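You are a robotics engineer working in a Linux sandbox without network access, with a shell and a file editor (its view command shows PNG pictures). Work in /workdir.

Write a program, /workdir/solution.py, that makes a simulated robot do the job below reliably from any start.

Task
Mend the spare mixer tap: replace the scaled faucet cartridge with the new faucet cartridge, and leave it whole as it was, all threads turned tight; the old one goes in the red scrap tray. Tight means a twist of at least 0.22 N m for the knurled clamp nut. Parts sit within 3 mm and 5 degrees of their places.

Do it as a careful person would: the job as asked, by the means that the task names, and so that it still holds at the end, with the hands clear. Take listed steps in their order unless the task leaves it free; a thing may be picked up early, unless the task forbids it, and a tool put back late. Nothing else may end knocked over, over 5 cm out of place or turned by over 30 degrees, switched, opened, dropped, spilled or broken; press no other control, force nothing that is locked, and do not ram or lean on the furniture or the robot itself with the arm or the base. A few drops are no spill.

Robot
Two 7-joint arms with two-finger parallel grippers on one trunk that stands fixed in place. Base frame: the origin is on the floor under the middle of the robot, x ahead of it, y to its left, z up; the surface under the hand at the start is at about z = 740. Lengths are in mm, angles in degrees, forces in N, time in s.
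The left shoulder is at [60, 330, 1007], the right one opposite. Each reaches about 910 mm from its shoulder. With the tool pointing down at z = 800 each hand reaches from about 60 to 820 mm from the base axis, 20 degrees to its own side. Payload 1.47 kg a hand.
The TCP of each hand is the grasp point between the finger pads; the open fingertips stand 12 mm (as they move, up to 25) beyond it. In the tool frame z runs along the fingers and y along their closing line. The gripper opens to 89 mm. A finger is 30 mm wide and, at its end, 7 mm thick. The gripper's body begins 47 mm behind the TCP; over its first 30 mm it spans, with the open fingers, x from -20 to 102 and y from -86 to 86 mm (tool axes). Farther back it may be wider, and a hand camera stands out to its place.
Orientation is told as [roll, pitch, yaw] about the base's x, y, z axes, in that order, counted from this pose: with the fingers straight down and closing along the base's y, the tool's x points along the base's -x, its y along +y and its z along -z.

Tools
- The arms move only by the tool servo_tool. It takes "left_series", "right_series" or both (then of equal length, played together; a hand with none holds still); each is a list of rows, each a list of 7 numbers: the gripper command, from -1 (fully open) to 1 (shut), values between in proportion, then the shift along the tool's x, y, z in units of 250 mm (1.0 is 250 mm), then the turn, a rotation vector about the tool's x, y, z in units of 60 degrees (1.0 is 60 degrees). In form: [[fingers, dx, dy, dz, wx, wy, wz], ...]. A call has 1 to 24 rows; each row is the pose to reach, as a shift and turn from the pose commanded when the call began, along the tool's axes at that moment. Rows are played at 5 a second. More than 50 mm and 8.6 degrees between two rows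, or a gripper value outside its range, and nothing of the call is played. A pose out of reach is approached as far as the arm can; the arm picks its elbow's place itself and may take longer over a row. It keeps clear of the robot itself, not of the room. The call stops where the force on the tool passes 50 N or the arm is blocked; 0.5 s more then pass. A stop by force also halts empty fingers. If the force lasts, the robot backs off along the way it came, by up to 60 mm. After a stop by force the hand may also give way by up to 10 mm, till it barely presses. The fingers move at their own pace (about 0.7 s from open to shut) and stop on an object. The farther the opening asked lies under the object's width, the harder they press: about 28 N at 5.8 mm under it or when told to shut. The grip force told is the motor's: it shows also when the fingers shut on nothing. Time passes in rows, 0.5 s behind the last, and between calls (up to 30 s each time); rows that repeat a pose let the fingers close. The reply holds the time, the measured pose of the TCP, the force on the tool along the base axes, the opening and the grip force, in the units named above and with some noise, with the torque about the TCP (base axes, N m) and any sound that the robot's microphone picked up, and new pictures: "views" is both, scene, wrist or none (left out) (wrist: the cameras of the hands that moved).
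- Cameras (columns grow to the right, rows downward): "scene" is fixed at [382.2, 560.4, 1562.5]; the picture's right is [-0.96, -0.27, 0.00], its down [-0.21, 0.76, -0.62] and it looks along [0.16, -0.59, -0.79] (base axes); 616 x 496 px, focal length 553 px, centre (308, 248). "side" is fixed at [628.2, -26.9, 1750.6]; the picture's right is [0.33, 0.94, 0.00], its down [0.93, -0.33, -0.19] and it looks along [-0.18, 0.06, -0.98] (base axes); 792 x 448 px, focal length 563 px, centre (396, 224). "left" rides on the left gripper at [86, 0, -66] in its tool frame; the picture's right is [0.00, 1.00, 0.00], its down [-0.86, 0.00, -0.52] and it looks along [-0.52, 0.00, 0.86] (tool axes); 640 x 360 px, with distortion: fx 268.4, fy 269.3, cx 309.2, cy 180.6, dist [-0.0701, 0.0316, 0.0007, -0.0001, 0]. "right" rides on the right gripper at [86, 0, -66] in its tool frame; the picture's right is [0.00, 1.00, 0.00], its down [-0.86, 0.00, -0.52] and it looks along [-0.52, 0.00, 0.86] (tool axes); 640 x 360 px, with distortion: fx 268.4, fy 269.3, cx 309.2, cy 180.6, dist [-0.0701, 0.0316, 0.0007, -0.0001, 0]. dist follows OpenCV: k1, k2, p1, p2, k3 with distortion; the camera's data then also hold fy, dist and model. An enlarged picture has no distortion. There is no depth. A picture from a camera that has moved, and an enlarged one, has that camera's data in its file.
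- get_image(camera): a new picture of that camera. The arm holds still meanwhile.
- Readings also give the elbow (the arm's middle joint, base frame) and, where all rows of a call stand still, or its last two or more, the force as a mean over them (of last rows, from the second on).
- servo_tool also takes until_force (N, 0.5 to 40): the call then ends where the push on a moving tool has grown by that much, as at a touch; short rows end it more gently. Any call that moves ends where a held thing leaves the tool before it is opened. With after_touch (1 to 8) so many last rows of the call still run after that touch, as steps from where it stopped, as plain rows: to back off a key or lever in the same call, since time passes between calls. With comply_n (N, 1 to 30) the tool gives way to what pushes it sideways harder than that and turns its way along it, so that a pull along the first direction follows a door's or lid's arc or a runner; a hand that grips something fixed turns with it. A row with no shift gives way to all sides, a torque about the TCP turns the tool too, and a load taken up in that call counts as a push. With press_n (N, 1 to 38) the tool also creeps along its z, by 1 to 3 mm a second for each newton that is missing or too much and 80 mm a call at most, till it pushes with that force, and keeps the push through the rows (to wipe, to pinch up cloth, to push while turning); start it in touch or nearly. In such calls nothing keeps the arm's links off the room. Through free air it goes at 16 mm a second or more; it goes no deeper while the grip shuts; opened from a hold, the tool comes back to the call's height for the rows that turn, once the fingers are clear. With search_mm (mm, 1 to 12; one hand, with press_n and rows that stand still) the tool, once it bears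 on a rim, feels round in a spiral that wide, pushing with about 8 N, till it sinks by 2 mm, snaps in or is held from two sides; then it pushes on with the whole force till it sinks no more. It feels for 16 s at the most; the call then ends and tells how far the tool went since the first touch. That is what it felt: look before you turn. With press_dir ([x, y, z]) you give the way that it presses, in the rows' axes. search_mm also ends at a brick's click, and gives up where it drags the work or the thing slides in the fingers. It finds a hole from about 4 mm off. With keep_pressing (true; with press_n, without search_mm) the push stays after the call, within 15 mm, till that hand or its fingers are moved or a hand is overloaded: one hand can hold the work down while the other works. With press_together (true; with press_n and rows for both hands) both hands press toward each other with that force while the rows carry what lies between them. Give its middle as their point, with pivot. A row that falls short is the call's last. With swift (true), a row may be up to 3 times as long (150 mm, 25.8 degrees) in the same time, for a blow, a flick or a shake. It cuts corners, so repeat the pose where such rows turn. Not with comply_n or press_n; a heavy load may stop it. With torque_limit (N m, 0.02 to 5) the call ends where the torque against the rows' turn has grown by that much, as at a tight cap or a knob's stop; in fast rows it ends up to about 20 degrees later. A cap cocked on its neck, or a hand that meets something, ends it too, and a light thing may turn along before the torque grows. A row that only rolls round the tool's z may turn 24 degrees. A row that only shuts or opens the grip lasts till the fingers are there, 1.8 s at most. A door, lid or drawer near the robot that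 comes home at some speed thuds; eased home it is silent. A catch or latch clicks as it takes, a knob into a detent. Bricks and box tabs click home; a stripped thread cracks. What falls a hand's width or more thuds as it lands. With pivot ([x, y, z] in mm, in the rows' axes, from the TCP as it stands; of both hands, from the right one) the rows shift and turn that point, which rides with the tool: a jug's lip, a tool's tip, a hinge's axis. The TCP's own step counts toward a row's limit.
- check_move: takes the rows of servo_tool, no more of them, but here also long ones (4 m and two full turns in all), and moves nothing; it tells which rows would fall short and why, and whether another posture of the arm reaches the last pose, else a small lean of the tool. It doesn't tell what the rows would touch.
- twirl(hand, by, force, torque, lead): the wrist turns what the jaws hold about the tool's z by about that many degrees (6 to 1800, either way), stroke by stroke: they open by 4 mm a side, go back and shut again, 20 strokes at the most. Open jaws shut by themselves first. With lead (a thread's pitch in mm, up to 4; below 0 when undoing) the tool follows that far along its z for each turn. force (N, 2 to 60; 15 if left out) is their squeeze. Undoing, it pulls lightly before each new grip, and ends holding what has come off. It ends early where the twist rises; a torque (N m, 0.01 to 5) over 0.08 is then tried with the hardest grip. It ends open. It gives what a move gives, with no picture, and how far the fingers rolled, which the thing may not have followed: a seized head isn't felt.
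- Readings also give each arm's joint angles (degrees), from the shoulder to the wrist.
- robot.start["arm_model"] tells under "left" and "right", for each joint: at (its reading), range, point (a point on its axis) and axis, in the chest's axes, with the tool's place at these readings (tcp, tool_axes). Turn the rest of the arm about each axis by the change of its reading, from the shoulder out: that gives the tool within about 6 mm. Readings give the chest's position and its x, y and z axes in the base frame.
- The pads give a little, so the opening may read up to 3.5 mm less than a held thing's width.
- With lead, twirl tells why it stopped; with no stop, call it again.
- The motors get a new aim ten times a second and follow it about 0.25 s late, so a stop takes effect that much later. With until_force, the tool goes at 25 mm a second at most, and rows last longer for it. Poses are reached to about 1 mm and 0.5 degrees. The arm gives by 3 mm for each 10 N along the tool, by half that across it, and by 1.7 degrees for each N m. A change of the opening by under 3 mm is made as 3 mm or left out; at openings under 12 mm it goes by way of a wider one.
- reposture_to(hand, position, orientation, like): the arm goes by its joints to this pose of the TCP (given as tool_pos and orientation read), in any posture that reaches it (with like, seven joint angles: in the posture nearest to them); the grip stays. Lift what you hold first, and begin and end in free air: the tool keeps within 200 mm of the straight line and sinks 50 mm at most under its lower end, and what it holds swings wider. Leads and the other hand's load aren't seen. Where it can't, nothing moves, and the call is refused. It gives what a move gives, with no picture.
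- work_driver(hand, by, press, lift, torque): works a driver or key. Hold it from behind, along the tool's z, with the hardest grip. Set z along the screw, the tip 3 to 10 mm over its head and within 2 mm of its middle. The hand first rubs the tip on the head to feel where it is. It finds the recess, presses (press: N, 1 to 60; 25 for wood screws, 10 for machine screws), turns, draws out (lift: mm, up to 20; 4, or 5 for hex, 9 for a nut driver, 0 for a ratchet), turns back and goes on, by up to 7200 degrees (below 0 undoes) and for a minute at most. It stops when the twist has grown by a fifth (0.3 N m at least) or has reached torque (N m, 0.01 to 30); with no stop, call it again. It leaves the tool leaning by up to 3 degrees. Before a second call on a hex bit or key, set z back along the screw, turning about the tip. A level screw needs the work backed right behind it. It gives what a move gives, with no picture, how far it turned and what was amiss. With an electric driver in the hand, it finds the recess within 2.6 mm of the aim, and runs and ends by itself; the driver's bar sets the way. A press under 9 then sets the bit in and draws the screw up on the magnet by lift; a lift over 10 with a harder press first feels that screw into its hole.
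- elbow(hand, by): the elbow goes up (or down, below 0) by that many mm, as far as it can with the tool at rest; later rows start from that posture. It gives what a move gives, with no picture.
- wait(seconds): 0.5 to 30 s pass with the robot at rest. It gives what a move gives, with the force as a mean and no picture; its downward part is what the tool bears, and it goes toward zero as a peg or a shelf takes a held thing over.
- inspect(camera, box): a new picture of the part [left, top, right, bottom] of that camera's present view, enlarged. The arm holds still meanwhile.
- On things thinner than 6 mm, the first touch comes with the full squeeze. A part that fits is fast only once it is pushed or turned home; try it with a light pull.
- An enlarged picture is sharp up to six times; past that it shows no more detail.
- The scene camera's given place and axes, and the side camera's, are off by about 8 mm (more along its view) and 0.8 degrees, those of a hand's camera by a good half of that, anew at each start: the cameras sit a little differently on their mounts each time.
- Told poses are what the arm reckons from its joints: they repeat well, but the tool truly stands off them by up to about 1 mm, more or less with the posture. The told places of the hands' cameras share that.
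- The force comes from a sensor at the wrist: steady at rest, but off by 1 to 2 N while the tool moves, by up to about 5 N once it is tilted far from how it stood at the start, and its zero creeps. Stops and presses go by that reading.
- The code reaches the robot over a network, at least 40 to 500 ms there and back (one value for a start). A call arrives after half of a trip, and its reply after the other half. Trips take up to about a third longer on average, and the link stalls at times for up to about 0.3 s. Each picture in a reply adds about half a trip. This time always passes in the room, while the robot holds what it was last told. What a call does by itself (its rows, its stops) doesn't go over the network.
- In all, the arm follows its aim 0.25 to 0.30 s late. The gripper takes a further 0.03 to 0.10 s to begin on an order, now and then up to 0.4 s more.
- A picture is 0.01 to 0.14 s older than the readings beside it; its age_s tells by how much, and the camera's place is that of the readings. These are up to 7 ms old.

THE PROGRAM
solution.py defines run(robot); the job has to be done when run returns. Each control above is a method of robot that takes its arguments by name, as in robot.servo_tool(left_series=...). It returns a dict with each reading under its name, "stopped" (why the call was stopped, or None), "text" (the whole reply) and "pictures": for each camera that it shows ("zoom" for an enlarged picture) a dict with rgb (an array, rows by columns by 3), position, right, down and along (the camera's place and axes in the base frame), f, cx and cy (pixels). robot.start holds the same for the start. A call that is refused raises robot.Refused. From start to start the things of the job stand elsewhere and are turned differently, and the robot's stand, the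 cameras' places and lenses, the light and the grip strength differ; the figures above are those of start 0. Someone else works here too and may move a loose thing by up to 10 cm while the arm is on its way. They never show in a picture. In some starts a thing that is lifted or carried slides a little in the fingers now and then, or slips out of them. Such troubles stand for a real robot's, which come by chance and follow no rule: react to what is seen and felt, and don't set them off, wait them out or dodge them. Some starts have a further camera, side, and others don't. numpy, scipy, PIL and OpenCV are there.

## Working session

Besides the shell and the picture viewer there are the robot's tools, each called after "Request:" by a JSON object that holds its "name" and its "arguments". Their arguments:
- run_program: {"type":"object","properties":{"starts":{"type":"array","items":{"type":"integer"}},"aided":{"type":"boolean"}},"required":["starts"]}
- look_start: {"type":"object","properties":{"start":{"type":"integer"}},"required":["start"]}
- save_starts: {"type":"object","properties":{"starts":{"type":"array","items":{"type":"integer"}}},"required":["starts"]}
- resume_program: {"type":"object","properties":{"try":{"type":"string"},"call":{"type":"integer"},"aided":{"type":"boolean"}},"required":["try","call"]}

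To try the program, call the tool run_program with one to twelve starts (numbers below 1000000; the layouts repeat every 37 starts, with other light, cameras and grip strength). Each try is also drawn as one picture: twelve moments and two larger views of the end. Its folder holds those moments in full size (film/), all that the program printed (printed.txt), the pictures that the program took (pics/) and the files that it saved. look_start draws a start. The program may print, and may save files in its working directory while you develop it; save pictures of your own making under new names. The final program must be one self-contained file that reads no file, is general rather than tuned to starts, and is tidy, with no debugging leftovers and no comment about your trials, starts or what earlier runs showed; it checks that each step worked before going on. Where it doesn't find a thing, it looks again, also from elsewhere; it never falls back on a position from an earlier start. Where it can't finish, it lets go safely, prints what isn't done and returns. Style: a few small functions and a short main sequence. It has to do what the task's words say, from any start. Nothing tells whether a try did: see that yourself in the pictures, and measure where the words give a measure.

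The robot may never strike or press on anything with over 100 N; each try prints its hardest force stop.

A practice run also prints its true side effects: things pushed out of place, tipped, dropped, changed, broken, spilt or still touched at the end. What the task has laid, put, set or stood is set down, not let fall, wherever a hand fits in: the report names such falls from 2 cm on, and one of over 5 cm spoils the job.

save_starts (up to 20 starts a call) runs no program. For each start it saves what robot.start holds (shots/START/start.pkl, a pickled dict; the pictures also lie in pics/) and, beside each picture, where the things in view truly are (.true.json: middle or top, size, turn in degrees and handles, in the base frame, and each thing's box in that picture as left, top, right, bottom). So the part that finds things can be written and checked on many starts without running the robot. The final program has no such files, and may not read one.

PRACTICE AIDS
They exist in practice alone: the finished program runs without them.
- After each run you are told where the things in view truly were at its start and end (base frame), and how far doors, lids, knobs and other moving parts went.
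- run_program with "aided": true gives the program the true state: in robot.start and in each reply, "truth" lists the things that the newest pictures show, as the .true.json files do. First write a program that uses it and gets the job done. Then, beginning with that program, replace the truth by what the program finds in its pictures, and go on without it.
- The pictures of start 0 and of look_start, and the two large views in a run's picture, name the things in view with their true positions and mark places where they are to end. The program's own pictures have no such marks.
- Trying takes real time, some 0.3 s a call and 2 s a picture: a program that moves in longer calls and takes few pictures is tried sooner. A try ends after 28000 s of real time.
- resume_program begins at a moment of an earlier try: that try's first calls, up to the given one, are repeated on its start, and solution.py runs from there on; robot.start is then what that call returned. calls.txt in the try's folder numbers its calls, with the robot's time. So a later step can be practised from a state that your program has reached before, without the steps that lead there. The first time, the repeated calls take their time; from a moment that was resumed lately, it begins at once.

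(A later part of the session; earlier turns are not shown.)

```bash
cd /workdir; ls; ls dev runs; wc -l final.py; sed -n 1,330p final.py
```

```text
dev
exp.py
final.py
lib.py
mock.py
montage.py
pics
pl.py
runs
shots
solution.py
start0
tmp
v1.py
v2.py
viz.py
dev:
all.py
cal.pkl
cal2.pkl
data.py
drops.py
ed.py
final_ctx4.py
final_ctx5a.py
fing.py
fing2.py
ik.py
nut.py
sim.py
simw.py
spoil.py
t1.py
t2.py
t3.py
t4.py
t5.py
t6.py
tr.py
u.py
u1.py
u10.py
u11.py
u12.py
u13.py
u2.py
u3.py
u4.py
u5.py
u6.py
u7.py
u8.py
u9.py
v.py
v1.py
v2.py
v3.py
v4.py
v5.py
vis.py
wrap.py

runs:
002_start0
003_start0
004_start0
005_start0
006_start0
007_start13
007_start3
007_start5
007_start6
008_start1
008_start10
008_start11
008_start12
008_start14
008_start18
008_start2
008_start4
008_start6
008_start7
008_start8
008_start9
009_start0
009_start1
009_start13
009_start18
009_start6
009_start7
010_start0
010_start1
010_start13
010_start18
010_start6
010_start7
011_start0
011_start1
011_start10
011_start12
011_start13
011_start14
011_start15
011_start16
011_start17
011_start19
011_start3
011_start7
012_start11
012_start12
012_start14
012_start15
012_start19
012_start2
012_start4
012_start5
012_start6
012_start7
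012_start8
012_start9
1006 final.py
"""Mend the spare mixer tap: strip it, scrap the old cartridge, fit the new one and build the tap up again.

Things are found by fitting their coloured outlines to the hand cameras' pictures. The last millimetres are felt.
Lengths are in mm, angles in degrees, forces in N.
"""
import contextlib
import itertools
from collections import namedtuple

import cv2
import numpy as np
from numpy.linalg import norm
from scipy.spatial.transform import Rotation

MAT = 748.0         # height of the work mat
CLEAR = 970.0       # at this height the hand and its load pass over the tap
REACH = 688.0       # from the shoulder, at that height
TIGHT = 0.40        # N m for the clamp nut, well over the 0.22 asked
STROKE = 300.0      # one turn of the wrist
PITCH = 1.5         # of the nut's thread
UP = np.array([0.0, 0.0, 1.0])


class Miss(Exception):
    """A try has failed, and another may work."""


class Stuck(Exception):
    """The job cannot go on."""


# ---------------------------------------------------------------------------------------------- geometry

def wrap(angle):
    return (angle + 180) % 360 - 180


def turn(yaw, pitch=0.0, roll=0.0):
    return Rotation.from_euler('ZYX', [yaw, pitch, roll], degrees=True).as_matrix()


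class Pose(namedtuple('Pose', 'at axes')):
    """A frame. A thing's z runs up its axis and its x along the spout, the handle or the key lug.
    A hand's z runs up its fingers and its x toward its camera."""

    @property
    def yaw(self):
        return np.degrees(np.arctan2(self.axes[1, 0] - self.axes[0, 1], self.axes[0, 0] + self.axes[1, 1]))

    @property
    def lean(self):
        """What is left of its turn after the yaw, as a level rotation vector."""
        return Rotation.from_matrix(self.axes @ turn(-self.yaw)).as_rotvec(degrees=True)

    @property
    def upright(self):
        """The cosine of its tilt: 1 the right way up, 0 on its side, -1 upside down."""
        return self.axes[2, 2]

    def place(self, points):
        return np.asarray(points) @ self.axes.T + self.at

    def local(self, points):
        return (np.asarray(points) - self.at) @ self.axes

    def then(self, other):
        return Pose(self.place(other.at), self.axes @ other.axes)

    def seen_from(self, other):
        return Pose(other.local(self.at), other.axes.T @ self.axes)

    def moved(self, way, yaw=0.0):
        return Pose(self.at + way, turn(yaw) @ self.axes)


def level(xy, z, yaw):
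    return Pose(np.array([xy[0], xy[1], z], float), turn(yaw))


def axes_of(x, z):
    y = np.cross(z, x) / norm(np.cross(z, x))
    return np.column_stack([np.cross(y, z), y, z])


def apart(a, b):
    return norm(np.subtract(a[:2], b[:2]))


def box(x, y, z):
    return np.array(list(itertools.product(x, y, z)), float)


def rings(*circles):
    """Points of circles round the z axis, each given as (radius, height)."""
    angles = np.radians(np.arange(0, 360, 15))
    return np.array([(r * np.cos(a), r * np.sin(a), z) for r, z in circles for a in angles])


def slab(x, y, z, radius):
    """A box with rounded upright edges."""
    corners = box((x[0] + radius, x[1] - radius), (y[0] + radius, y[1] - radius), z)
    return (corners[:, None] + rings((radius, 0))[::2]).reshape(-1, 3)


def bar(*sections):
    """A bar along x through sections, each given as (x, half width, bottom, top)."""
    return np.vstack([box([x], (-w, w), (low, high)) for x, w, low, high in sections])


def cartridge(body, top):
    return [(body, rings((17.5, 0), (17.5, 36))), (top, rings((11.5, 36), (11.5, 50))), (top, box((-5, 5), (-5, 5), (50, 72)))]


def fingertip(gap):
    """How far the fingertips stand beyond the TCP."""
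    return np.interp(gap, [0, 22, 35, 47, 55, 70, 89], [24.5, 25.2, 24.8, 23.3, 22.1, 18.7, 12])


def fingers(gap):
    """Points of both fingers in the hand's frame."""
    tip, across = -fingertip(gap), np.linspace(-16, 16, 4)
    layers = ((tip, 8), (tip + 12, 12), (tip + 25, 16), (25, 32), (50, 50))
    finger = np.vstack([box(across, np.linspace(gap / 2, gap / 2 + thick, 3), [z]) for z, thick in layers])
    return [finger, finger * [1, -1, 1]]


GRIPPER_BODY = np.vstack([box(np.linspace(-20, 102, 9), np.linspace(-86, 86, 12), (47, 62)),
                          box(np.linspace(-40, 115, 11), np.linspace(-86, 86, 12), (77, 110, 145))])

# Each thing as convex pieces with their colours; later pieces cover earlier ones.
SHAPES = {
    'mat': [('mat', slab((-160, 160), (-390, 390), [0], 12))],
    'tap': [('wood', slab((-50, 99), (-94.5, 94.5), (0, 20), 8)), ('any', slab((-27, 27), (-77, 77), (20, 26), 22)),
            ('any', rings((29, 26), (29, 118))), ('any', box((0, 122), (-18, 18), (60, 115))),
            ('stack', rings((29, 118), (29, 140), (19, 168))), ('stack', box((0, 88), (-14, 14), (155, 173)))],
    'tray': [('red', slab((-53, 53), (-53, 53), (4, 25), 12))],
    'lever': [('wall', rings((17.5, 0), (15, 19))), ('metal', bar((10, 10, 12, 22), (53, 8.5, 19, 26))),
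              ('metal', bar((53, 8.5, 19, 26), (83, 10, 25, 31))), ('metal', rings((15, 20), (12, 26)) - [2, 0, 0])],
    'dome': [('wall', rings((27, 0), (27, 16))), ('metal', rings((27, 17), (24.5, 27), (15, 33))), ('hole', rings((11.5, 33)))],
    'nut': [('wall', rings((23.2, 0), (23.2, 14))), ('brass', rings((23.2, 14), (23.2, 16))), ('hole', rings((10.5, 15.5)))],
    'old': cartridge('khaki', 'khaki'),
    'new': cartridge('blue', 'white'),
}
LUG = box((17, 21), (-2.5, 2.5), (24, 31.5))

# width: between the jaws. grip: the TCP over the part's foot. seat: its foot over the mat when on the tap.
# height: its top over its foot. tips: the opening at which the fingertips feel that top.
# proud: how far it stands over its seat until it is pressed or screwed home. perch: how far, when it rests on a rim.
# turns: the ways the jaws can lie.
Part = namedtuple('Part', 'width grip seat height tips proud perch turns')
PARTS = {
    'lever': Part(35, 26.5, 142, 26, 0, 1, 10, (0, 180)),
    'dome': Part(54, 24.5, 104, 33, 24, 1, 17, range(0, 360, 15)),
    'nut': Part(47, 25, 107, 16, 34, 4.5, 14, range(0, 360, 15)),
    'old': Part(10, 77.5, 84, 72, 0, 0, 34, range(0, 360, 90)),
    'new': Part(10, 77.5, 84, 72, 0, 0, 34, range(0, 360, 90)),
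}
# The ways a thing can lie, as (pitch, roll); the first is the right way up.
RESTS = {'mat': [(0, 0)], 'tap': [(0, 0)], 'tray': [(0, 0)], 'lever': [(20, 0), (183, 0), (0, 90), (0, -90)],
         'dome': [(0, 0), (180, 0), (90, 0)], 'nut': [(0, 0), (180, 0), (90, 0)],
         'old': [(0, 0), (90, 0)], 'new': [(0, 0), (90, 0)]}
# Where to take a part that lies any other way, so that the other hand can take it by its top.
HOLDS = {'lever': (65, 0, 24.5), 'dome': (0, 0, 12), 'nut': (0, 0, 8), 'old': (0, 0, 16), 'new': (0, 0, 16)}


def points_of(name):
    return np.vstack([piece for _, piece in SHAPES[name]])


def pieces_of(name, pose):
    return [(colour, pose.place(piece)) for colour, piece in SHAPES[name]]


def middle_of(name):
    points = points_of(name)
    return (points.min(0) + points.max(0)) / 2 * [1, 1, name in PARTS]


def resting(name, xy, floor, axes):
    """The pose of a thing that lies on a level floor with its middle over xy."""
    middle = axes @ middle_of(name)
    lowest = (points_of(name) @ axes[2]).min() * (name in PARTS)
    return Pose(np.array([xy[0] - middle[0], xy[1] - middle[1], floor - lowest]), axes)


# ------------------------------------------------------------------------------------------------ vision

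# Each colour as a band of log(red / blue), counted from the mat's value. Shadows leave this ratio as it is.
BANDS = {'mat': (-0.15, 0.15), 'metal': (0.2, 0.68), 'wood': (0.45, 1.35), 'brass': (1.0, 9), 'blue': (-9, -0.25),
         'white': (0.12, 0.6), 'khaki': (0.25, 1.3), 'hole': (-9, 0.22), 'wall': (0.15, 1.2)}
# The least score at which a thing counts as found.
FOUND = {'mat': 0.4, 'tap': 0.62, 'tray': 0.5, 'lever': 0.52, 'dome': 0.48, 'nut': 0.4, 'old': 0.65, 'new': 0.4}


class View:
    """A picture as maps that tell, from -1 to 1, how well each pixel has each colour."""

    def __init__(self, picture, shift=0.0, tint=(0.0, 0.0)):
        lens = np.array([[picture['f'], 0, picture['cx']], [0, picture['fy'], picture['cy']], [0, 0, 1]])
        self.rgb = cv2.undistort(picture['rgb'], lens, np.array(picture['dist']))
        self.origin, self.focal = np.array(picture['position']) + shift, picture['f']
        self.matrix = lens @ np.array([picture['right'], picture['down'], picture['along']])
        logs = np.log(cv2.GaussianBlur(self.rgb.astype(np.float32), (0, 0), 0.8) + 6)
        self.warmth = logs[..., 0] - logs[..., 2] - tint[0]
        self.redness = logs[..., 0] - logs[..., 1] - tint[1]
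        red, glare = np.clip((self.redness - 0.8) / 0.1, -1, 1), np.clip((logs[..., 0] - 5.44) / 0.06, -1, 1)
        self.maps = {colour: np.clip(np.minimum(self.warmth - low, high - self.warmth) / 0.08, -1, -red)
                     for colour, (low, high) in BANDS.items()}
        self.maps.update({shiny: np.maximum(self.maps[shiny], np.minimum(glare, -red)) for shiny in ('metal', 'brass', 'white')})
        self.maps.update(dict.fromkeys(('any', 'stack'), red * np.nan))
        self.maps.update(red=red, wall=np.clip(self.maps['wall'], 0, 0.5), mat=np.maximum(self.maps['mat'], red))
        self.seen = np.ones_like(red)

    def project(self, points):
        rays = (np.asarray(points) - self.origin) @ self.matrix.T
        return rays[..., :2] / np.maximum(rays[..., 2:], 5)

    def scale(self, point):
        """Pixels for each mm at a point."""
        return self.focal / norm(point - self.origin)

    def mask(self, points, margin=0, corner=(0, 0), shape=None):
        mask = np.zeros(shape or self.seen.shape, np.uint8)
        outline = cv2.convexHull(np.round((self.project(points) - corner) * 16).astype(np.int32))
        cv2.fillConvexPoly(mask, outline, 1, shift=4)
        if margin:
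            cv2.polylines(mask, [outline], True, 1, 2 * margin, shift=4)
        return mask > 0

    def hide(self, points):
        self.seen[self.mask(points, 2)] = 0

    def match(self, pieces, rim=3.0):
        """How well coloured pieces, and a rim of other colour round them, agree with the picture: from -1 to 1."""
        points = np.vstack([piece for _, piece in pieces])
        pixels, margin = self.project(points), max(2, round(rim * self.scale(points.mean(0))))
        low = np.maximum(pixels.min(0) - margin, 0).astype(int)
        high = np.minimum(pixels.max(0) + margin + 2, self.seen.shape[::-1]).astype(int)
        if (high - low).min() < 4:
            return -1.0
        window = np.s_[low[1]:high[1], low[0]:high[0]]
        agreement = np.full(self.seen[window].shape, np.nan, np.float32)
        for sign, grown in ((-1, margin), (1, 0)):
            for colour, piece in pieces:
                np.copyto(agreement, sign * self.maps[colour][window], where=self.mask(piece, grown, low, agreement.shape))
        in_picture = min(1, 2 * np.prod(high - low) / np.prod(np.ptp(pixels, axis=0) + 2 * margin))
        return float(np.nansum(agreement * self.seen[window]) / max(1, np.isfinite(agreement).sum()) * in_picture)


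def climb(score, steps, start=(0, 0, 0)):
    """Pattern search for the highest score. Gives the place and the score."""
    best, top = np.array(start, float), score(start)
    ways = [sign * way for way in np.diag(steps) if way.any() for sign in (1, -1)]
    for size in 0.5 ** np.arange(6):
        gained = True
        while gained:
            gained = False
            for way in ways:
                value = score(best + size * way)
                if value > top:
                    best, top, gained = best + size * way, value, True
    return best, top


def best_of(fits):
    return max(fits, key=lambda fit: fit[1], default=(None, -1))


def is_round(name, axes):
    return name in ('nut', 'dome', 'new') and abs(axes[2, 2]) > 0.9


def refine(view, name, pose, step=2.0):
    """Slide and turn a pose till it fits the picture best. Gives the pose and its score."""
    arm = pose.axes @ middle_of(name)

    def tried(change):
        return pose.moved([change[0], change[1], 0] + arm - turn(change[2]) @ arm, change[2])
    steps = [step, step, 0 if is_round(name, pose.axes) else min(8, 4 * step)]
    change, score = climb(lambda change: view.match(pieces_of(name, tried(change))), steps)
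    return tried(change), score


def search(view, name, floor, rests):
    """Try a thing, in some ways to lie, wherever the picture shows its colour. Gives the best pose and its score."""
    step = {'mat': 80, 'tap': 30, 'tray': 25}.get(name, 12)
    colour = next(colour for colour, _ in SHAPES[name] if colour != 'wall')
    shown, height, places = view.maps[colour] * view.seen > 0, middle_of(name)[2], []
    for xy in box(np.arange(300, 850, step), np.arange(-600, 500, step), [0])[:, :2]:
        if floor(xy):
            middle = np.array([*xy, floor(xy) + height])
            (u, v), r = view.project(middle).astype(int), int(1.4 * step * view.scale(middle)) + 1
            if shown[max(v - r, 0):max(v + r, 0), max(u - r, 0):max(u + r, 0)].sum() > r * r / 2:
                places.append(xy)
    fits = []
    for rest in rests:
        yaws = [0] if is_round(name, turn(0, *rest)) else range(0, 360, 20)
        rough = []
        for axes in [turn(yaw, *rest) for yaw in yaws]:
            poses = [resting(name, xy, floor(xy), axes) for xy in places]
            rough += sorted(((view.match(pieces_of(name, pose), step / 3), pose) for pose in poses), key=lambda fit: -fit[0])[:2]
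        fits += [refine(view, name, pose, step / 3) for _, pose in sorted(rough, key=lambda fit: -fit[0])[:8]]
    return best_of(fits)


def mat_tint(view):
    """The colour of the mat, which is the coolest large surface on the table."""
    pixels = view.project(box(range(330, 820, 10), range(-600, 450, 10), [MAT])).astype(int)
    u, v = pixels[((pixels > 0) & (pixels < view.seen.shape[::-1])).all(1)].T
    mat = abs(view.warmth[v, u] - np.percentile(view.warmth[v, u], 20)) < 0.1
    return np.median(view.warmth[v, u][mat]), np.median(view.redness[v, u][mat])


def camera_shift(view, pose):
    """How far a hand's camera sits from its told place, from where the wide open fingertips show."""
    light = view.rgb.max(2).astype(np.float32)
    black, bright = np.percentile(light[-len(light) // 5:], 15), np.percentile(light, 60)
    view.maps['dark'] = np.clip(1 - 2.5 * (light - black) / (bright - black), -1, 1)
    tips = [[('any', box((-19, 19), (side * 41, side * 56), (2, 10))), ('dark', box((-15, 15), (side * 44.45, side * 51.45), (-12, 2)))]
            for side in (1, -1)]

    def score(shift):
        return sum(view.match([(colour, pose.place(piece - shift)) for colour, piece in tip], 2.5) for tip in tips)
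    starts = sorted(box(*[range(-15, 16, 5)] * 3), key=score)[-8:]
    return best_of(climb(score, [2, 2, 2], start) for start in starts)[0]


# ------------------------------------------------------------------------------------------------ motion

class Hand:
```

```bash
cd /workdir; sed -n 330,680p final.py
```

```text
class Hand:
    """An arm with its gripper and its camera. load names the part that it holds, and grasp is its pose on that part."""

    def __init__(self, robot, side):
        self.robot, self.side, self.sign = robot, side, 1 if side == 'left' else -1
        self.shoulder = np.array([60.0, 330.0 * self.sign])
        self.load = self.grasp = self.other = None
        self.opening, self.width, self.heard, self.cramped = 89, 0, '', False
        self.read(robot.start)
        plain = View(robot.start['pictures'][side])
        self.tint, self.camera = mat_tint(plain), camera_shift(plain, self.pose)
        self.first_view = self.view(robot.start)

    def read(self, reply):
        roll, pitch, yaw = reply[self.side + '_orientation']
        self.pose = Pose(np.array(reply[self.side + '_tool_pos'], float), turn(yaw + 180, -pitch, -roll))
        self.force, self.twist = np.array(reply[self.side + '_force']), reply[self.side + '_moment'][2]
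        self.gap, self.joints = reply[self.side + '_finger_gap'], reply[self.side + '_joint angles']
        self.heard += ''.join(line for line in reply.get('text', '').splitlines() if 'heard' in line)

    def view(self, reply=None):
        """A picture from the hand's camera, less what the fingers and their load cover."""
        reply = reply or self.robot.get_image(camera=self.side)
        view = View(reply['pictures'][self.side], self.pose.axes @ self.camera, self.tint)
        for points in fingers(self.gap):
            view.hide(self.pose.place(points))
        if self.load:
            view.hide(self.pose.place(self.grasp.local(points_of(self.load))))
        return view

    def bearing(self, at):
        return np.degrees(np.arctan2(at[1] - self.shoulder[1], at[0] - self.shoulder[0]))

    def wrist(self, pose):
        return wrap(pose.yaw - self.bearing(pose.at))

    def reaches(self, pose):
        centre = pose.place(247 * UP)
        return abs(self.wrist(pose)) < 170 and np.hypot(apart(centre, self.shoulder) - 76, centre[2] - 1007) < 636

    def over(self, at, yaw=None):
        """The highest pose of use over a place. Unless a yaw is asked, the camera is on the shoulder's side."""
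        height = 760 + np.sqrt(max(646 ** 2 - (apart(at, self.shoulder) - 76) ** 2, 0))
        return level(at, min(height, CLEAR), self.bearing(at) - 150 * self.sign if yaw is None else yaw)

    def play(self, rows, **options):
        """Run rows of shifts and turns in the hand's frame. Gives why the call stopped, if it did."""
        rows = np.array(rows, float) / [250, -250, -250, 60, -60, -60]
        series = [[1 - self.opening / 44.5, *row] for row in rows.tolist()]
        reply = self.robot.servo_tool(**{self.side + '_series': series}, **options)
        self.read(reply)
        stopped = reply['stopped'] or ''
        if self.load and (self.gap < self.width - 4 or 'left the tool' in stopped):
            self.load = None
            raise Miss('the fingers are empty')
        return '' if 'left the tool' in stopped else stopped

    def jaws(self, opening):
        if opening != self.opening:
            self.opening = opening
            self.play([[0] * 6])

    def open_for(self, width):
        self.width = width
        self.jaws(width + 26)

    def shut(self, name):
        """Shut on a part, and give way to it if it pushes from the side."""
        free = self.force
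        self.jaws(0)
        if abs(self.gap - self.width) > 4.5:
            self.let_go()
            raise Miss('the grip is not right')
        self.load = name
        for _ in range(2):
            push = (self.force - free) @ self.pose.axes[:, 1]
            if abs(push) > 2:
                self.play([[0, 0.25 * push, 0, 0, 0, 0]] * 2)

    def let_go(self):
        self.load = None
        self.open_for(self.width)

    def back_off(self, by):
        self.play([[0, 0, by * share, 0, 0, 0] for share in (0.5, 1)])

    def laying(self, at, floor):
        """The pose in which the load is set down at a place."""
        tipped = turn(0, *RESTS[self.load][0]) if self.grasp.upright > 0.8 else np.eye(3)
        return resting(self.load, at, floor, self.over(at).axes @ self.grasp.axes.T @ tipped)

    def press(self, force, rows=10, **options):
        return self.play([[0] * 6] * rows, press_n=force, **options)

    def stroke(self, by, rise=0.0, pace=23.5, **options):
        """Roll about the hand's own axis, anticlockwise from above."""
        count = max(1, int(np.ceil(abs(by) / pace)))
        return self.play(np.outer(np.arange(1, count + 1) / count, [0, 0, rise, 0, 0, by]), **options)

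    def feel(self, at, force=4):
        """Creep to a place, unless something is in the way. Tells whether it was."""
        way = self.pose.local(at)
        count = int(np.clip(np.ceil(norm(way) / 4), 1, 24))
        return bool(self.play(np.outer(np.arange(1, count + 1) / count, [*way, 0, 0, 0]), until_force=force))

    def move(self, target, within=1.2):
        """Go straight to a pose. The wrist turns the way that keeps it in its range."""
        for _ in range(5):
            here = self.pose
            way, tip = target.at - here.at, target.lean - here.lean
            swing = self.wrist(target) - self.wrist(here) + self.bearing(target.at) - self.bearing(here.at)
            angle = norm(tip) + abs(swing)
            if norm(way) < within and np.hypot(norm(tip), swing) < 0.7 * within:
                return
            count = int(1.5 * max(norm(way) / 48, angle / 8.2)) + 1
            steps, rows = np.linspace(0, 1, min(count, 23) + 1)[1:], []
            for share in (3 * steps ** 2 - 2 * steps ** 3) * min(1, 23 / count):
                axes = Rotation.from_rotvec(here.lean + share * tip, degrees=True).as_matrix() @ turn(here.yaw + share * swing)
                rows.append([*share * way @ here.axes, *Rotation.from_matrix(here.axes.T @ axes).as_rotvec(degrees=True)])
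            if self.play(rows + rows[-1:]):
                raise Miss('the hand met something')
        if norm(target.at - self.pose.at) > within + 3:
            self.cramped = True
            raise Miss('the arm fell short')

    def unfold(self, toward):
        """Bring the arm, high over the bench, into the posture with the upper arm leaning forward, if it finds a way."""
        bearing = -self.sign * np.clip(-self.sign * self.bearing(toward), -10, 45)
        x, y = self.shoulder + 560 * turn(bearing)[:2, 0]
        self.cramped = False
        with contextlib.suppress(self.robot.Refused):
            self.read(self.robot.reposture_to(hand=self.side, position=[x, y, 1050], orientation=[0, 0, bearing + 30 * self.sign],
                                              like=[-self.sign * bearing, 20, 0, 80, 0, 80, -150]))

    def rise(self):
        """Get clear of the bench and of the other hand, with the fingers pointing down."""
        if self.pose.upright < 0.5:
            self.move(self.pose.then(level((0, 0), 130, 0)), 10)
            self.move(self.over(self.pose.at), 6)
        top = self.over(self.pose.at, self.pose.yaw)
        if self.pose.at[2] < top.at[2] - 6:
            self.move(top, 6)

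    def park(self):
        home = level((300, 420 * self.sign), 1020, 180 + 45 * self.sign)
        if apart(self.pose.at, home.at) > 30:
            self.rise()
            self.move(home, 15)

    def travel(self, target, within=1.2):
        """Go to a pose: up, across and down, with the other hand out of the way."""
        self.other.park()
        top = self.over(target.at, target.yaw)
        swing = self.wrist(top) - self.wrist(self.pose)
        if apart(self.pose.at, top.at) > 10 or abs(swing) > 20 or self.cramped or self.pose.upright < 0.5:
            self.rise()
            if self.cramped or (self.joints[1] < 0 and apart(top.at, self.shoulder) > 500):
                self.unfold(top.at)
            swing = self.wrist(top) - self.wrist(self.pose)
            if abs(swing) > 45:
                self.stroke(swing)
            self.move(top, 6)
        self.move(target, within)


# --------------------------------------------------------------------------------------------- the bench

class Bench:
    """The two hands, and what is known of the things before them."""

    def __init__(self, robot):
        self.hands = right, left = Hand(robot, 'right'), Hand(robot, 'left')
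        right.other, left.other = left, right
        self.worker, self.eye = None, right                 # the hand that works at the tap, and the one that looks
        self.poses = {}                                     # of the things that stand loose
        self.on_tap = {'lever', 'dome', 'nut', 'old'}
        self.fallen = set()                                 # the parts that were lost, and may lie any way up
        self.seated = {}                                    # for each seat, the height felt before the tap was stripped

    def covers(self, name, at):
        outline, local = SHAPES[name][0][1][:, :2], self.poses[name].local([at[0], at[1], MAT])[:2]
        return bool((local > outline.min(0)).all() and (local < outline.max(0)).all())

    def floor(self, name, at):
        """The height at which a thing would lie at a place, or None where it is not sought."""
        if name != 'mat' and not self.covers('mat', at):
            return None
        under = [rise for other, rise in (('tap', 20), ('tray', 4)) if name in PARTS and self.covers(other, at)]
        return MAT + sum(under)

    def screen(self, view, name):
        """Blank out of a view what could be taken for a part: the table and the other things."""
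        view.seen *= view.mask(self.poses['mat'].place(points_of('mat')))
        for other, pose in self.poses.items():
            for colour, piece in pieces_of(other, pose):
                if other != name and colour not in ('mat', 'red') and (colour != 'wood' or name == 'old'):
                    view.hide(piece)

    def spot(self, views, name):
        """Find a thing in some views: where it was, or else anywhere. Tells whether it shows."""
        for view in views:
            if name in PARTS:
                self.screen(view, name)
        pose, score = best_of(refine(view, name, self.poses[name]) for view in views if name in self.poses)
        if score < FOUND[name] + 0.1 or name in self.fallen:
            rests = RESTS[name] if name in self.fallen else RESTS[name][:1]
            pose, score = best_of([(pose, score)] + [search(view, name, lambda at: self.floor(name, at), rests) for view in views])
        if score > FOUND[name]:
            self.poses[name] = pose
        return score > FOUND[name]

    def look(self, name, at):
        """Look for a thing from over a place, or from as near to it as a hand gets."""
        if name == 'tap' and self.worker:
            self.eye = self.worker
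        elif apart(at, self.eye.shoulder) > max(REACH + 10, apart(at, self.eye.other.shoulder)):
            self.eye = self.eye.other
        hand = self.eye
        way = np.subtract(at[:2], hand.shoulder)
        hand.travel(hand.over(hand.shoulder + way * min(1, REACH / norm(way))), 6)
        return self.spot([hand.view()], name)

    def locate(self, name):
        """Find a thing and see it from above. If it is not at its last place, look from all over the bench."""
        last = self.poses[name].at if name in self.poses else self.eye.pose.at
        places = sorted(box((460, 640), range(-400, 401, 200), [0]), key=lambda at: apart(at, last))
        if name in PARTS and name not in self.poses:
            self.fallen.add(name)
        for at in [last] + places:
            if self.look(name, at) and (apart(self.poses[name].at, at) < 30 or self.look(name, self.poses[name].at)):
                self.on_tap.discard(name)
                return self.poses[name]
        if name in PARTS:
            self.poses.pop(name, None)
            self.on_tap |= self.fallen & {name}
        raise Miss(f'cannot see the {name}')

    def verify(self, view, name, within):
        """Find a part in a view from close by. It has to be about where it was."""
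        self.screen(view, name)
        pose, score = refine(view, name, self.poses[name])
        if score < 0.25 or apart(pose.at, self.poses[name].at) > within:
            raise Miss('it is not where it was')
        self.poses[name] = pose
        return pose

    def room(self, points, but=None, floor=MAT):
        """The least distance from points to the things on the bench, and to the leaflet that leans behind it."""
        least = (self.poses['mat'].at[0] + 160 + 0.55 * (points[:, 2] - 740) - points[:, 0]).min()
        for name, pose in [*self.poses.items(), *((name, self.seat(name)) for name in self.on_tap)]:
            frame = level(pose.at, 0, pose.yaw)
            local = frame.local(points)
            for colour, piece in pieces_of(name, pose):
                low, high = frame.local(piece).min(0), frame.local(piece).max(0)
                if name != but and colour != 'stack' and high[2] > floor + 1:
                    outside = np.maximum((low - local) * [1, 1, 0], local - high).clip(0)
                    least = min(least, norm(outside, axis=1).min())
        return least

    def elbow_room(self, hand, name, pose, width):
        """The room that a hand has at a pose with its fingers open round a part; none if it cannot get there."""
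        points = pose.place(np.vstack([GRIPPER_BODY, *fingers(width + 26)]))
        return self.room(points, name, self.floor(name, pose.at) or MAT) if hand.reaches(pose) else 0

    def free_spot(self, hand, users):
        """A pose on the mat for a hand's load: clear of all else, in reach of its users, and near the tap.
        The little ground that both hands reach is kept for passing things between them."""
        name, choices = hand.load, []
        for x, y, _ in box(range(-110, 111, 20), range(-320, 321, 20), [0]):
            pose = hand.laying(self.poses['mat'].place([x, y, 0]), MAT)
            at = pose.at
            if all(420 < apart(at, user.shoulder) < REACH - 10 for user in users) and apart(at, hand.pose.at) > 90:
                room = min(self.room(np.vstack([pose.place(points_of(name)), pose.at + rings((50, 5), (25, 5))])),
                           self.elbow_room(hand, name, pose.then(hand.grasp), hand.width), 120 - abs(x), 35)
                shared = apart(at, hand.other.shoulder) < REACH + 40
                choices += [(pose, room - 0.03 * apart(at, self.poses['tap'].at) - 15 * shared)] * bool(room > 5)
        if not choices:
            raise Stuck('there is no free place on the mat')
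        return best_of(choices)[0]

    def seat(self, name):
        """A part's pose on the tap. A cartridge's key lug points away from the spout."""
        return self.poses['tap'].then(level((0, 0), PARTS[name].seat, 180 * (name in ('old', 'new'))))


# ------------------------------------------------------------------------------------- handling the parts

def grip(hand, name, grasp, quarter=0):
    """Shut on a part. A first grip and a quarter turn to a second one bring its axis onto the hand's."""
    hand.shut(name)
    if quarter:
        hand.let_go()
        hand.stroke(quarter)
        hand.shut(name)
    hand.grasp = grasp.then(level((0, 0), 0, quarter))


def find_lug(bench, hand):
    """Turn the hand over the new cartridge till its key lug shows, and take the cartridge's yaw from that."""
    for by in (0, 100, 200, 300):
        pose = bench.poses['new']
        high = hand.over(pose.at)
        eye = level(pose.at, min(pose.at[2] + 160, high.at[2]), high.yaw + by * hand.sign)
        if bench.elbow_room(hand, 'new', eye, 10) < 10:
            eye = hand.over(pose.at, eye.yaw)
        hand.travel(eye, 6)
        view = hand.view()
        pose = refine(view, 'new', pose)[0]
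        turned = [pose._replace(axes=turn(eye.yaw + off)) for off in range(-60, 61)]
        pose, score = best_of((pose, view.match([('white', pose.place(LUG))], 2)) for pose in turned)
        if score > 0.42:
            bench.poses['new'] = pose
            return
    raise Miss('cannot see the key lug')


def grasps(name, pose):
    """The poses of a hand on a part as it lies, and the width between the jaws."""
    part = PARTS[name]
    if pose.upright > 0.8:
        return [level((0, 0), part.grip, by) for by in part.turns], part.width
    width = {'lever': 19 if pose.upright < -0.8 else 7, 'old': 35, 'new': 35}.get(name, part.width)
    hold, floor = pose.place(HOLDS[name]), pose.place(points_of(name))[:, 2].min()
    x, y, _ = pose.axes[:, 0 if name == 'lever' or pose.upright < -0.8 else 2]
    yaws = np.degrees(np.arctan2(y, x)) + np.array(part.turns if pose.upright < -0.8 else (0, 180))
    return [level(hold, max(hold[2] - 7, floor + 1.5) + fingertip(width), yaw).seen_from(pose) for yaw in yaws], width


def hinders(name, grasp):
    """Whether the camera of a hand that holds a part the wrong way would be in the other hand's way."""
    return grasp.upright < 0.8 and (grasp.axes[0, 0] < 0 if name == 'lever' else grasp.axes[2, 0] > 0.8)


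def turned_over(bench, hand, view, name):
    """Tell whether a part that lies flat is the other way up than it looked, and put its pose right.
    The lever has two coloured dots on top, and fingertips sink into an upturned nut or dome."""
    pose, part, start = bench.poses[name], PARTS[name], hand.pose
    if name in ('old', 'new') or abs(pose.upright) < 0.8:
        return False
    middle = pose.place(middle_of(name))
    floor = bench.floor(name, middle) or MAT
    if name == 'lever':
        right_way = np.ptp(view.warmth[view.mask(pose.place(rings((8, part.height * (pose.upright > 0)))))]) > 0.5
    else:
        hand.jaws(0)
        right_way = hand.feel([*middle[:2], floor + part.height + fingertip(0) - 8])
        hand.move(start, 3)
    if right_way == (pose.upright > 0):
        return False
    bench.poses[name] = resting(name, middle, floor, turn(pose.yaw + 180, *RESTS[name][not right_way]))
    return True
```

```bash
cd /workdir; sed -n 680,1030p final.py
```

```text
    return True


def pick_up(bench, hand, name, sure=False):
    """Take a loose part, looking at it again on the way down."""
    if name == 'new' and bench.poses[name].upright > 0.8:
        find_lug(bench, hand)
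    pose = bench.poses[name]
    choices, width = grasps(name, pose)

    def room(grasp, by=0):
        return bench.elbow_room(hand, name, pose.then(grasp).moved(0, by), width)

    def swing(grasp, by=0):
        return hand.wrist(pose.then(grasp).moved(0, by)) - hand.wrist(hand.pose)
    grasp = max(choices, key=lambda grasp: min(room(grasp), 20) - 0.02 * abs(swing(grasp)) - 12 * hinders(name, grasp))
    if room(grasp) < 4:
        raise Miss('there is no room for the hand')
    quarters = [q for q in (90, -90) if len(choices) > 2 and abs(swing(grasp, q) - swing(grasp)) < 100
                and min(room(grasp, q / 2), room(grasp, q)) > 8]
    hand.open_for(width)
    hand.travel(pose.then(grasp).moved(45 * UP), 3)
    view = hand.view()
    target = bench.verify(view, name, 15).then(grasp)
    if name in bench.fallen and not sure and turned_over(bench, hand, view, name):
        return pick_up(bench, hand, name, True)
    hand.open_for(width)
    hand.move(target.moved(45 * UP), 2)
    if hand.feel(target.at, 5) and hand.pose.at[2] > target.at[2] + 3:
        raise Miss('the fingers met something')
    hand.move(bench.verify(hand.view(), name, 6).then(grasp))
    grip(hand, name, grasp, *quarters[:1])
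    del bench.poses[name]


def put_down(bench, hand, pose):
    """Set a hand's load down by feel."""
    name, target, bench.eye = hand.load, pose.then(hand.grasp), hand
    hand.travel(target.moved(min(70, hand.over(target.at).at[2] - target.at[2]) * UP), 3)
    if not hand.feel(target.at - 15 * UP) or hand.pose.at[2] > target.at[2] + 24:
        raise Miss('the place is not as it looked')
    hand.let_go()
    bench.poses[name] = pose
    bench.locate(name)


def hand_over(bench, giver):
    """Turn a part that is held the wrong way so that its top faces the other hand, which takes it from there."""
    name, taker, held = giver.load, giver.other, giver.grasp
    ahead, side, top = turn(0, 5).T * [[1], [taker.sign], [1]]
    axes = axes_of(top, side) @ axes_of(held.axes[:, 0 if held.upright < -0.8 else 2], UP).T
    pose = Pose(np.array([np.clip(bench.poses['mat'].at[0] - 40, 460, 505), 0, 1060]), axes)
    target = Pose(pose.place(PARTS[name].grip * UP), axes_of(-axes[:, 0] if name == 'lever' else ahead, side))
    giver.rise()
    giver.unfold(pose.at)
    giver.move(pose.then(held))
    taker.open_for(PARTS[name].width)
    taker.move(target.moved(220 * side), 6)
    taker.move(target.moved(50 * side))
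    if taker.feel(target.at, 5) and norm(taker.pose.at - target.at) > 16:
        raise Miss('the other hand met something')
    taker.shut(name)
    taker.grasp = target.seen_from(pose)
    giver.let_go()
    giver.back_off(60)


def hover(bench):
    """Bring the worker over the tap. Where the fingers felt its axis is kept, unless the picture shows it moved."""
    felt = bench.poses['tap'].at
    if apart(bench.locate('tap').at, felt) < 5:
        bench.poses['tap'] = bench.poses['tap']._replace(at=felt)


def feel_top(bench, name):
    """Touch a part on the tap with the fingertips. Gives how far it stands over its seat."""
    hand, part = bench.worker, PARTS[name]
    hover(bench)
    seat = bench.seat(name)
    top = seat.place((part.height + fingertip(part.tips)) * UP)
    along_spout = [hand.over(top, seat.yaw + by) for by in (0, 180)]
    hand.jaws(part.tips)
    hand.travel(min(along_spout, key=lambda pose: abs(hand.wrist(pose) + 120 * hand.sign)))
    seated = top + bench.seated.get(part.seat, -1) * UP
    hand.feel(seated - 7 * UP)
    if hand.pose.at[2] < seated[2] - 2.2:
        bench.on_tap.discard(name)
        raise Miss('it is not on the tap')
    return hand.pose.at[2] - top[2]


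def regrip(bench, wrist):
    """Let the nut go, turn the wrist to an angle and take the nut again."""
    hand = bench.worker
    height = hand.pose.at[2]
    hand.let_go()
    hand.stroke(wrist - hand.wrist(hand.pose))
    hand.move(level(bench.poses['tap'].at, height, hand.pose.yaw))
    hand.shut('nut')


def unscrew(bench, risen):
    """Undo the nut stroke by stroke, till it follows a light pull."""
    hand, lead = bench.worker, PITCH * STROKE / 360
    for _ in range(9):
        if risen > PARTS['nut'].proud:
            height = hand.pose.at[2]
            hand.play([[0, 0, 3, 0, 0, 0]] * 3)
            if hand.pose.at[2] > height + 1.5 and hand.force[2] > -2.5:
                return
            hand.play([[0, 0, -3, 0, 0, 0]])
        regrip(bench, -STROKE / 2)
        hand.stroke(STROKE, lead)
        risen += lead
    hand.let_go()
    raise Miss('it does not come undone')


def take_off(bench, name):
    """Take the topmost part off the tap."""
    hand, part = bench.worker, PARTS[name]
    height = feel_top(bench, name)
    seated = bench.seated.setdefault(part.seat, height)
    hand.back_off(4)
    hand.open_for(part.width)
    seat = bench.seat(name).moved(height * UP)
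    if hand.feel(seat.place(part.grip * UP), 5) and hand.pose.at[2] > seat.at[2] + part.grip + 3:
        raise Miss('the fingers met something')
    quarter = 0 if name == 'lever' else -90 * np.sign(hand.wrist(hand.pose))
    grip(hand, name, level((0, 0), part.grip, hand.pose.yaw - seat.yaw), quarter)
    if quarter:
        bench.poses['tap'].at[:2] = hand.pose.at[:2]
    if name == 'nut':
        unscrew(bench, height - seated)
    start = hand.pose.at
    if hand.feel(start + min(40, CLEAR - start[2]) * UP, 25) or hand.force[2] < -5:
        hand.feel(start, 25)
        hand.let_go()
        raise Miss('it does not come off')
    bench.on_tap.discard(name)


def set_on(bench, name, attempt):
    """Lower the worker's load onto its seat. Where it meets a rim, feel for the way in. Then let go."""
    hand, part, seat = bench.worker, PARTS[name], bench.seat(name)
    if name in ('nut', 'dome'):
        seat = level(seat.at, seat.at[2], hand.over(seat.at).yaw - hand.grasp.yaw)
    nudge = (0, 0, 0, 0, 3, -3)[attempt % 6]
    target = seat.then(hand.grasp).then(level((nudge, 0), 0, nudge))
    hand.travel(hand.over(target.at, target.yaw))
    hand.heard = ''
    if not hand.feel(target.at - 10 * UP):
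        raise Miss('the tap is not there')
    if hand.pose.at[2] > target.at[2] + part.proud + 3:
        hand.press(8, 5)
    rim, caught = target.at[2] + part.perch - 4, name in ('nut', 'dome')
    for _ in range(2):
        height = hand.pose.at[2]
        if height > rim:
            caught |= 'held from two sides' in hand.press(8, 3, search_mm=6)
        if hand.pose.at[2] > height - 3:
            break
    if hand.pose.at[2] > rim + 15 * caught:
        raise Miss('it does not go on')
    hand.let_go()
    bench.on_tap.add(name)


def tighten(hand):
    """Turn on by small steps while the twist on the resting wrist grows. Tells whether it is enough."""
    for step in range(16):
        hand.play([[0, 0, 0, 0, 0, -2.5]] * 4)
        if hand.twist > TIGHT or (step > 2 and hand.twist < 0.08) or hand.wrist(hand.pose) < -165:
            break
    return hand.twist > 0.75 * TIGHT


def screw_on(bench, height):
    """Run the nut down stroke by stroke, slowly on the last half turn, and tighten it."""
    hand, turned = bench.worker, 0
    hand.back_off(4)
    hand.open_for(PARTS['nut'].width)
    hand.feel(bench.seat('nut').place((height + PARTS['nut'].grip) * UP), 5)
    thread = 360 * PARTS['nut'].proud / PITCH
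    for _ in range(16):
        if not hand.load or hand.wrist(hand.pose) < 10 - STROKE / 2:
            regrip(bench, STROKE / 2)
        start = hand.wrist(hand.pose)
        by = start + STROKE / 2
        if not turned:
            stopped = hand.stroke(-by, press_n=4)
        elif turned + by < thread - 120:
            stopped = hand.stroke(-by, -PITCH * by / 360, torque_limit=0.5)
        else:
            stopped = hand.stroke(-min(by, 150), -PITCH * min(by, 150) / 360, 6.5, torque_limit=0.15)
        if stopped and tighten(hand):
            return hand.let_go()
        turned += start - hand.wrist(hand.pose)
    hand.let_go()
    raise Miss('it does not get tight')


def press_home(hand):
    """Push a part down with the fingertips till it is heard to snap in."""
    for force in (26, 34):
        hand.press(force)
        hand.back_off(force)
        if 'snap' in hand.heard:
            return
    raise Miss('it does not snap in')


def lay_aside(bench, name, users):
    """See that a part lies on the mat, if it is on the tap or in a hand."""
    if name in bench.on_tap:
        take_off(bench, name)
    for hand in bench.hands:
        if hand.load == name:
            put_down(bench, hand, bench.free_spot(hand, {hand, *users}))


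def fetch(bench, hand, name):
    """Get a loose part into a hand, the right way up. The other hand helps where it lies out of reach or the wrong way."""
    for _ in range(5):
        bench.eye = hand
        bench.locate(name)
        finder = bench.eye
        pick_up(bench, finder, name)
        if finder.grasp.upright < 0.8 and not hinders(name, finder.grasp):
            hand_over(bench, finder)
        elif finder.grasp.upright > 0.8 and finder is hand:
            return
        lay_aside(bench, name, [hand])
    raise Miss('cannot get hold of it')


# ------------------------------------------------------------------------------------------------- steps

def survey(bench, name, attempt):
    """Find a thing in the first pictures, or look round for it."""
    if attempt or not bench.spot([hand.first_view for hand in bench.hands], name):
        bench.locate(name)


def choose_worker(bench, name, attempt):
    """The right hand works at the tap, unless that is at the end of its reach."""
    bench.eye = min(bench.hands, key=lambda hand: max(apart(bench.poses['tap'].at, hand.shoulder), REACH - 25))
    bench.locate('tap')
    bench.worker = bench.eye


def remove(bench, name, attempt):
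    lay_aside(bench, name, [])
    if name not in bench.poses:
        bench.locate(name)


def scrap(bench, name, attempt):
    hand = min(bench.hands, key=lambda hand: apart(bench.poses['tray'].at, hand.shoulder))
    if apart(bench.poses['tray'].at, bench.worker.shoulder) < REACH:
        hand = bench.worker
    if name in bench.on_tap:
        take_off(bench, name)
    if hand.load != name or hand.grasp.upright < 0.8:
        lay_aside(bench, name, [hand])
        if attempt and bench.covers('tray', bench.locate(name).place(middle_of(name))):
            return
        fetch(bench, hand, name)
    bench.eye = hand
    put_down(bench, hand, hand.laying(bench.locate('tray').at, MAT + 4))
    if not bench.covers('tray', bench.poses[name].at):
        raise Miss('it is not in the tray')


def fit(bench, name, attempt):
    hand, part = bench.worker, PARTS[name]
    seated = bench.seated[part.seat]
    if name not in bench.on_tap or attempt % 2 == 0:
        lay_aside(bench, name, [hand])
        if attempt and name in bench.poses:
            hover(bench)
        fetch(bench, hand, name)
        set_on(bench, name, attempt)
    height = feel_top(bench, name)
    if name != 'new' and height < seated + part.proud + 4:
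        if name == 'nut':
            screw_on(bench, height)
        else:
            press_home(hand)
        height = feel_top(bench, name)
    if abs(height - seated) > 2.2:
        raise Miss('it is not down on its seat')


def persist(bench, step, name):
    for attempt in range(8):
        try:
            return step(bench, name, attempt)
        except Miss as miss:
            print(f'{step.__name__} {name}: {miss}')
    raise Stuck('eight tries have failed')


def withdraw(bench):
    """Set down whatever is held, and take the hands away."""
    for hand in sorted(bench.hands, key=lambda hand: not hand.load):
        try:
            if hand.load:
                put_down(bench, hand, bench.free_spot(hand, [hand]))
            hand.park()
        except (Miss, Stuck, hand.robot.Refused) as trouble:
            print(f'the {hand.side} hand could not withdraw: {trouble}')


def run(robot):
    bench = Bench(robot)
    steps = [(survey, 'mat'), (survey, 'tap'), (survey, 'tray'), (survey, 'new'), (choose_worker, 'tap'),
             (remove, 'lever'), (remove, 'dome'), (remove, 'nut'), (scrap, 'old'),
             (fit, 'new'), (fit, 'nut'), (fit, 'dome'), (fit, 'lever')]
    try:
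        while steps:
            persist(bench, *steps[0])
            steps.pop(0)
        print('The tap is mended.')
    except (Stuck, robot.Refused) as trouble:
        print(f'Stopped: {trouble}. Not done:', ', '.join(f'{step.__name__} {name}' for step, name in steps))
    withdraw(bench)
```

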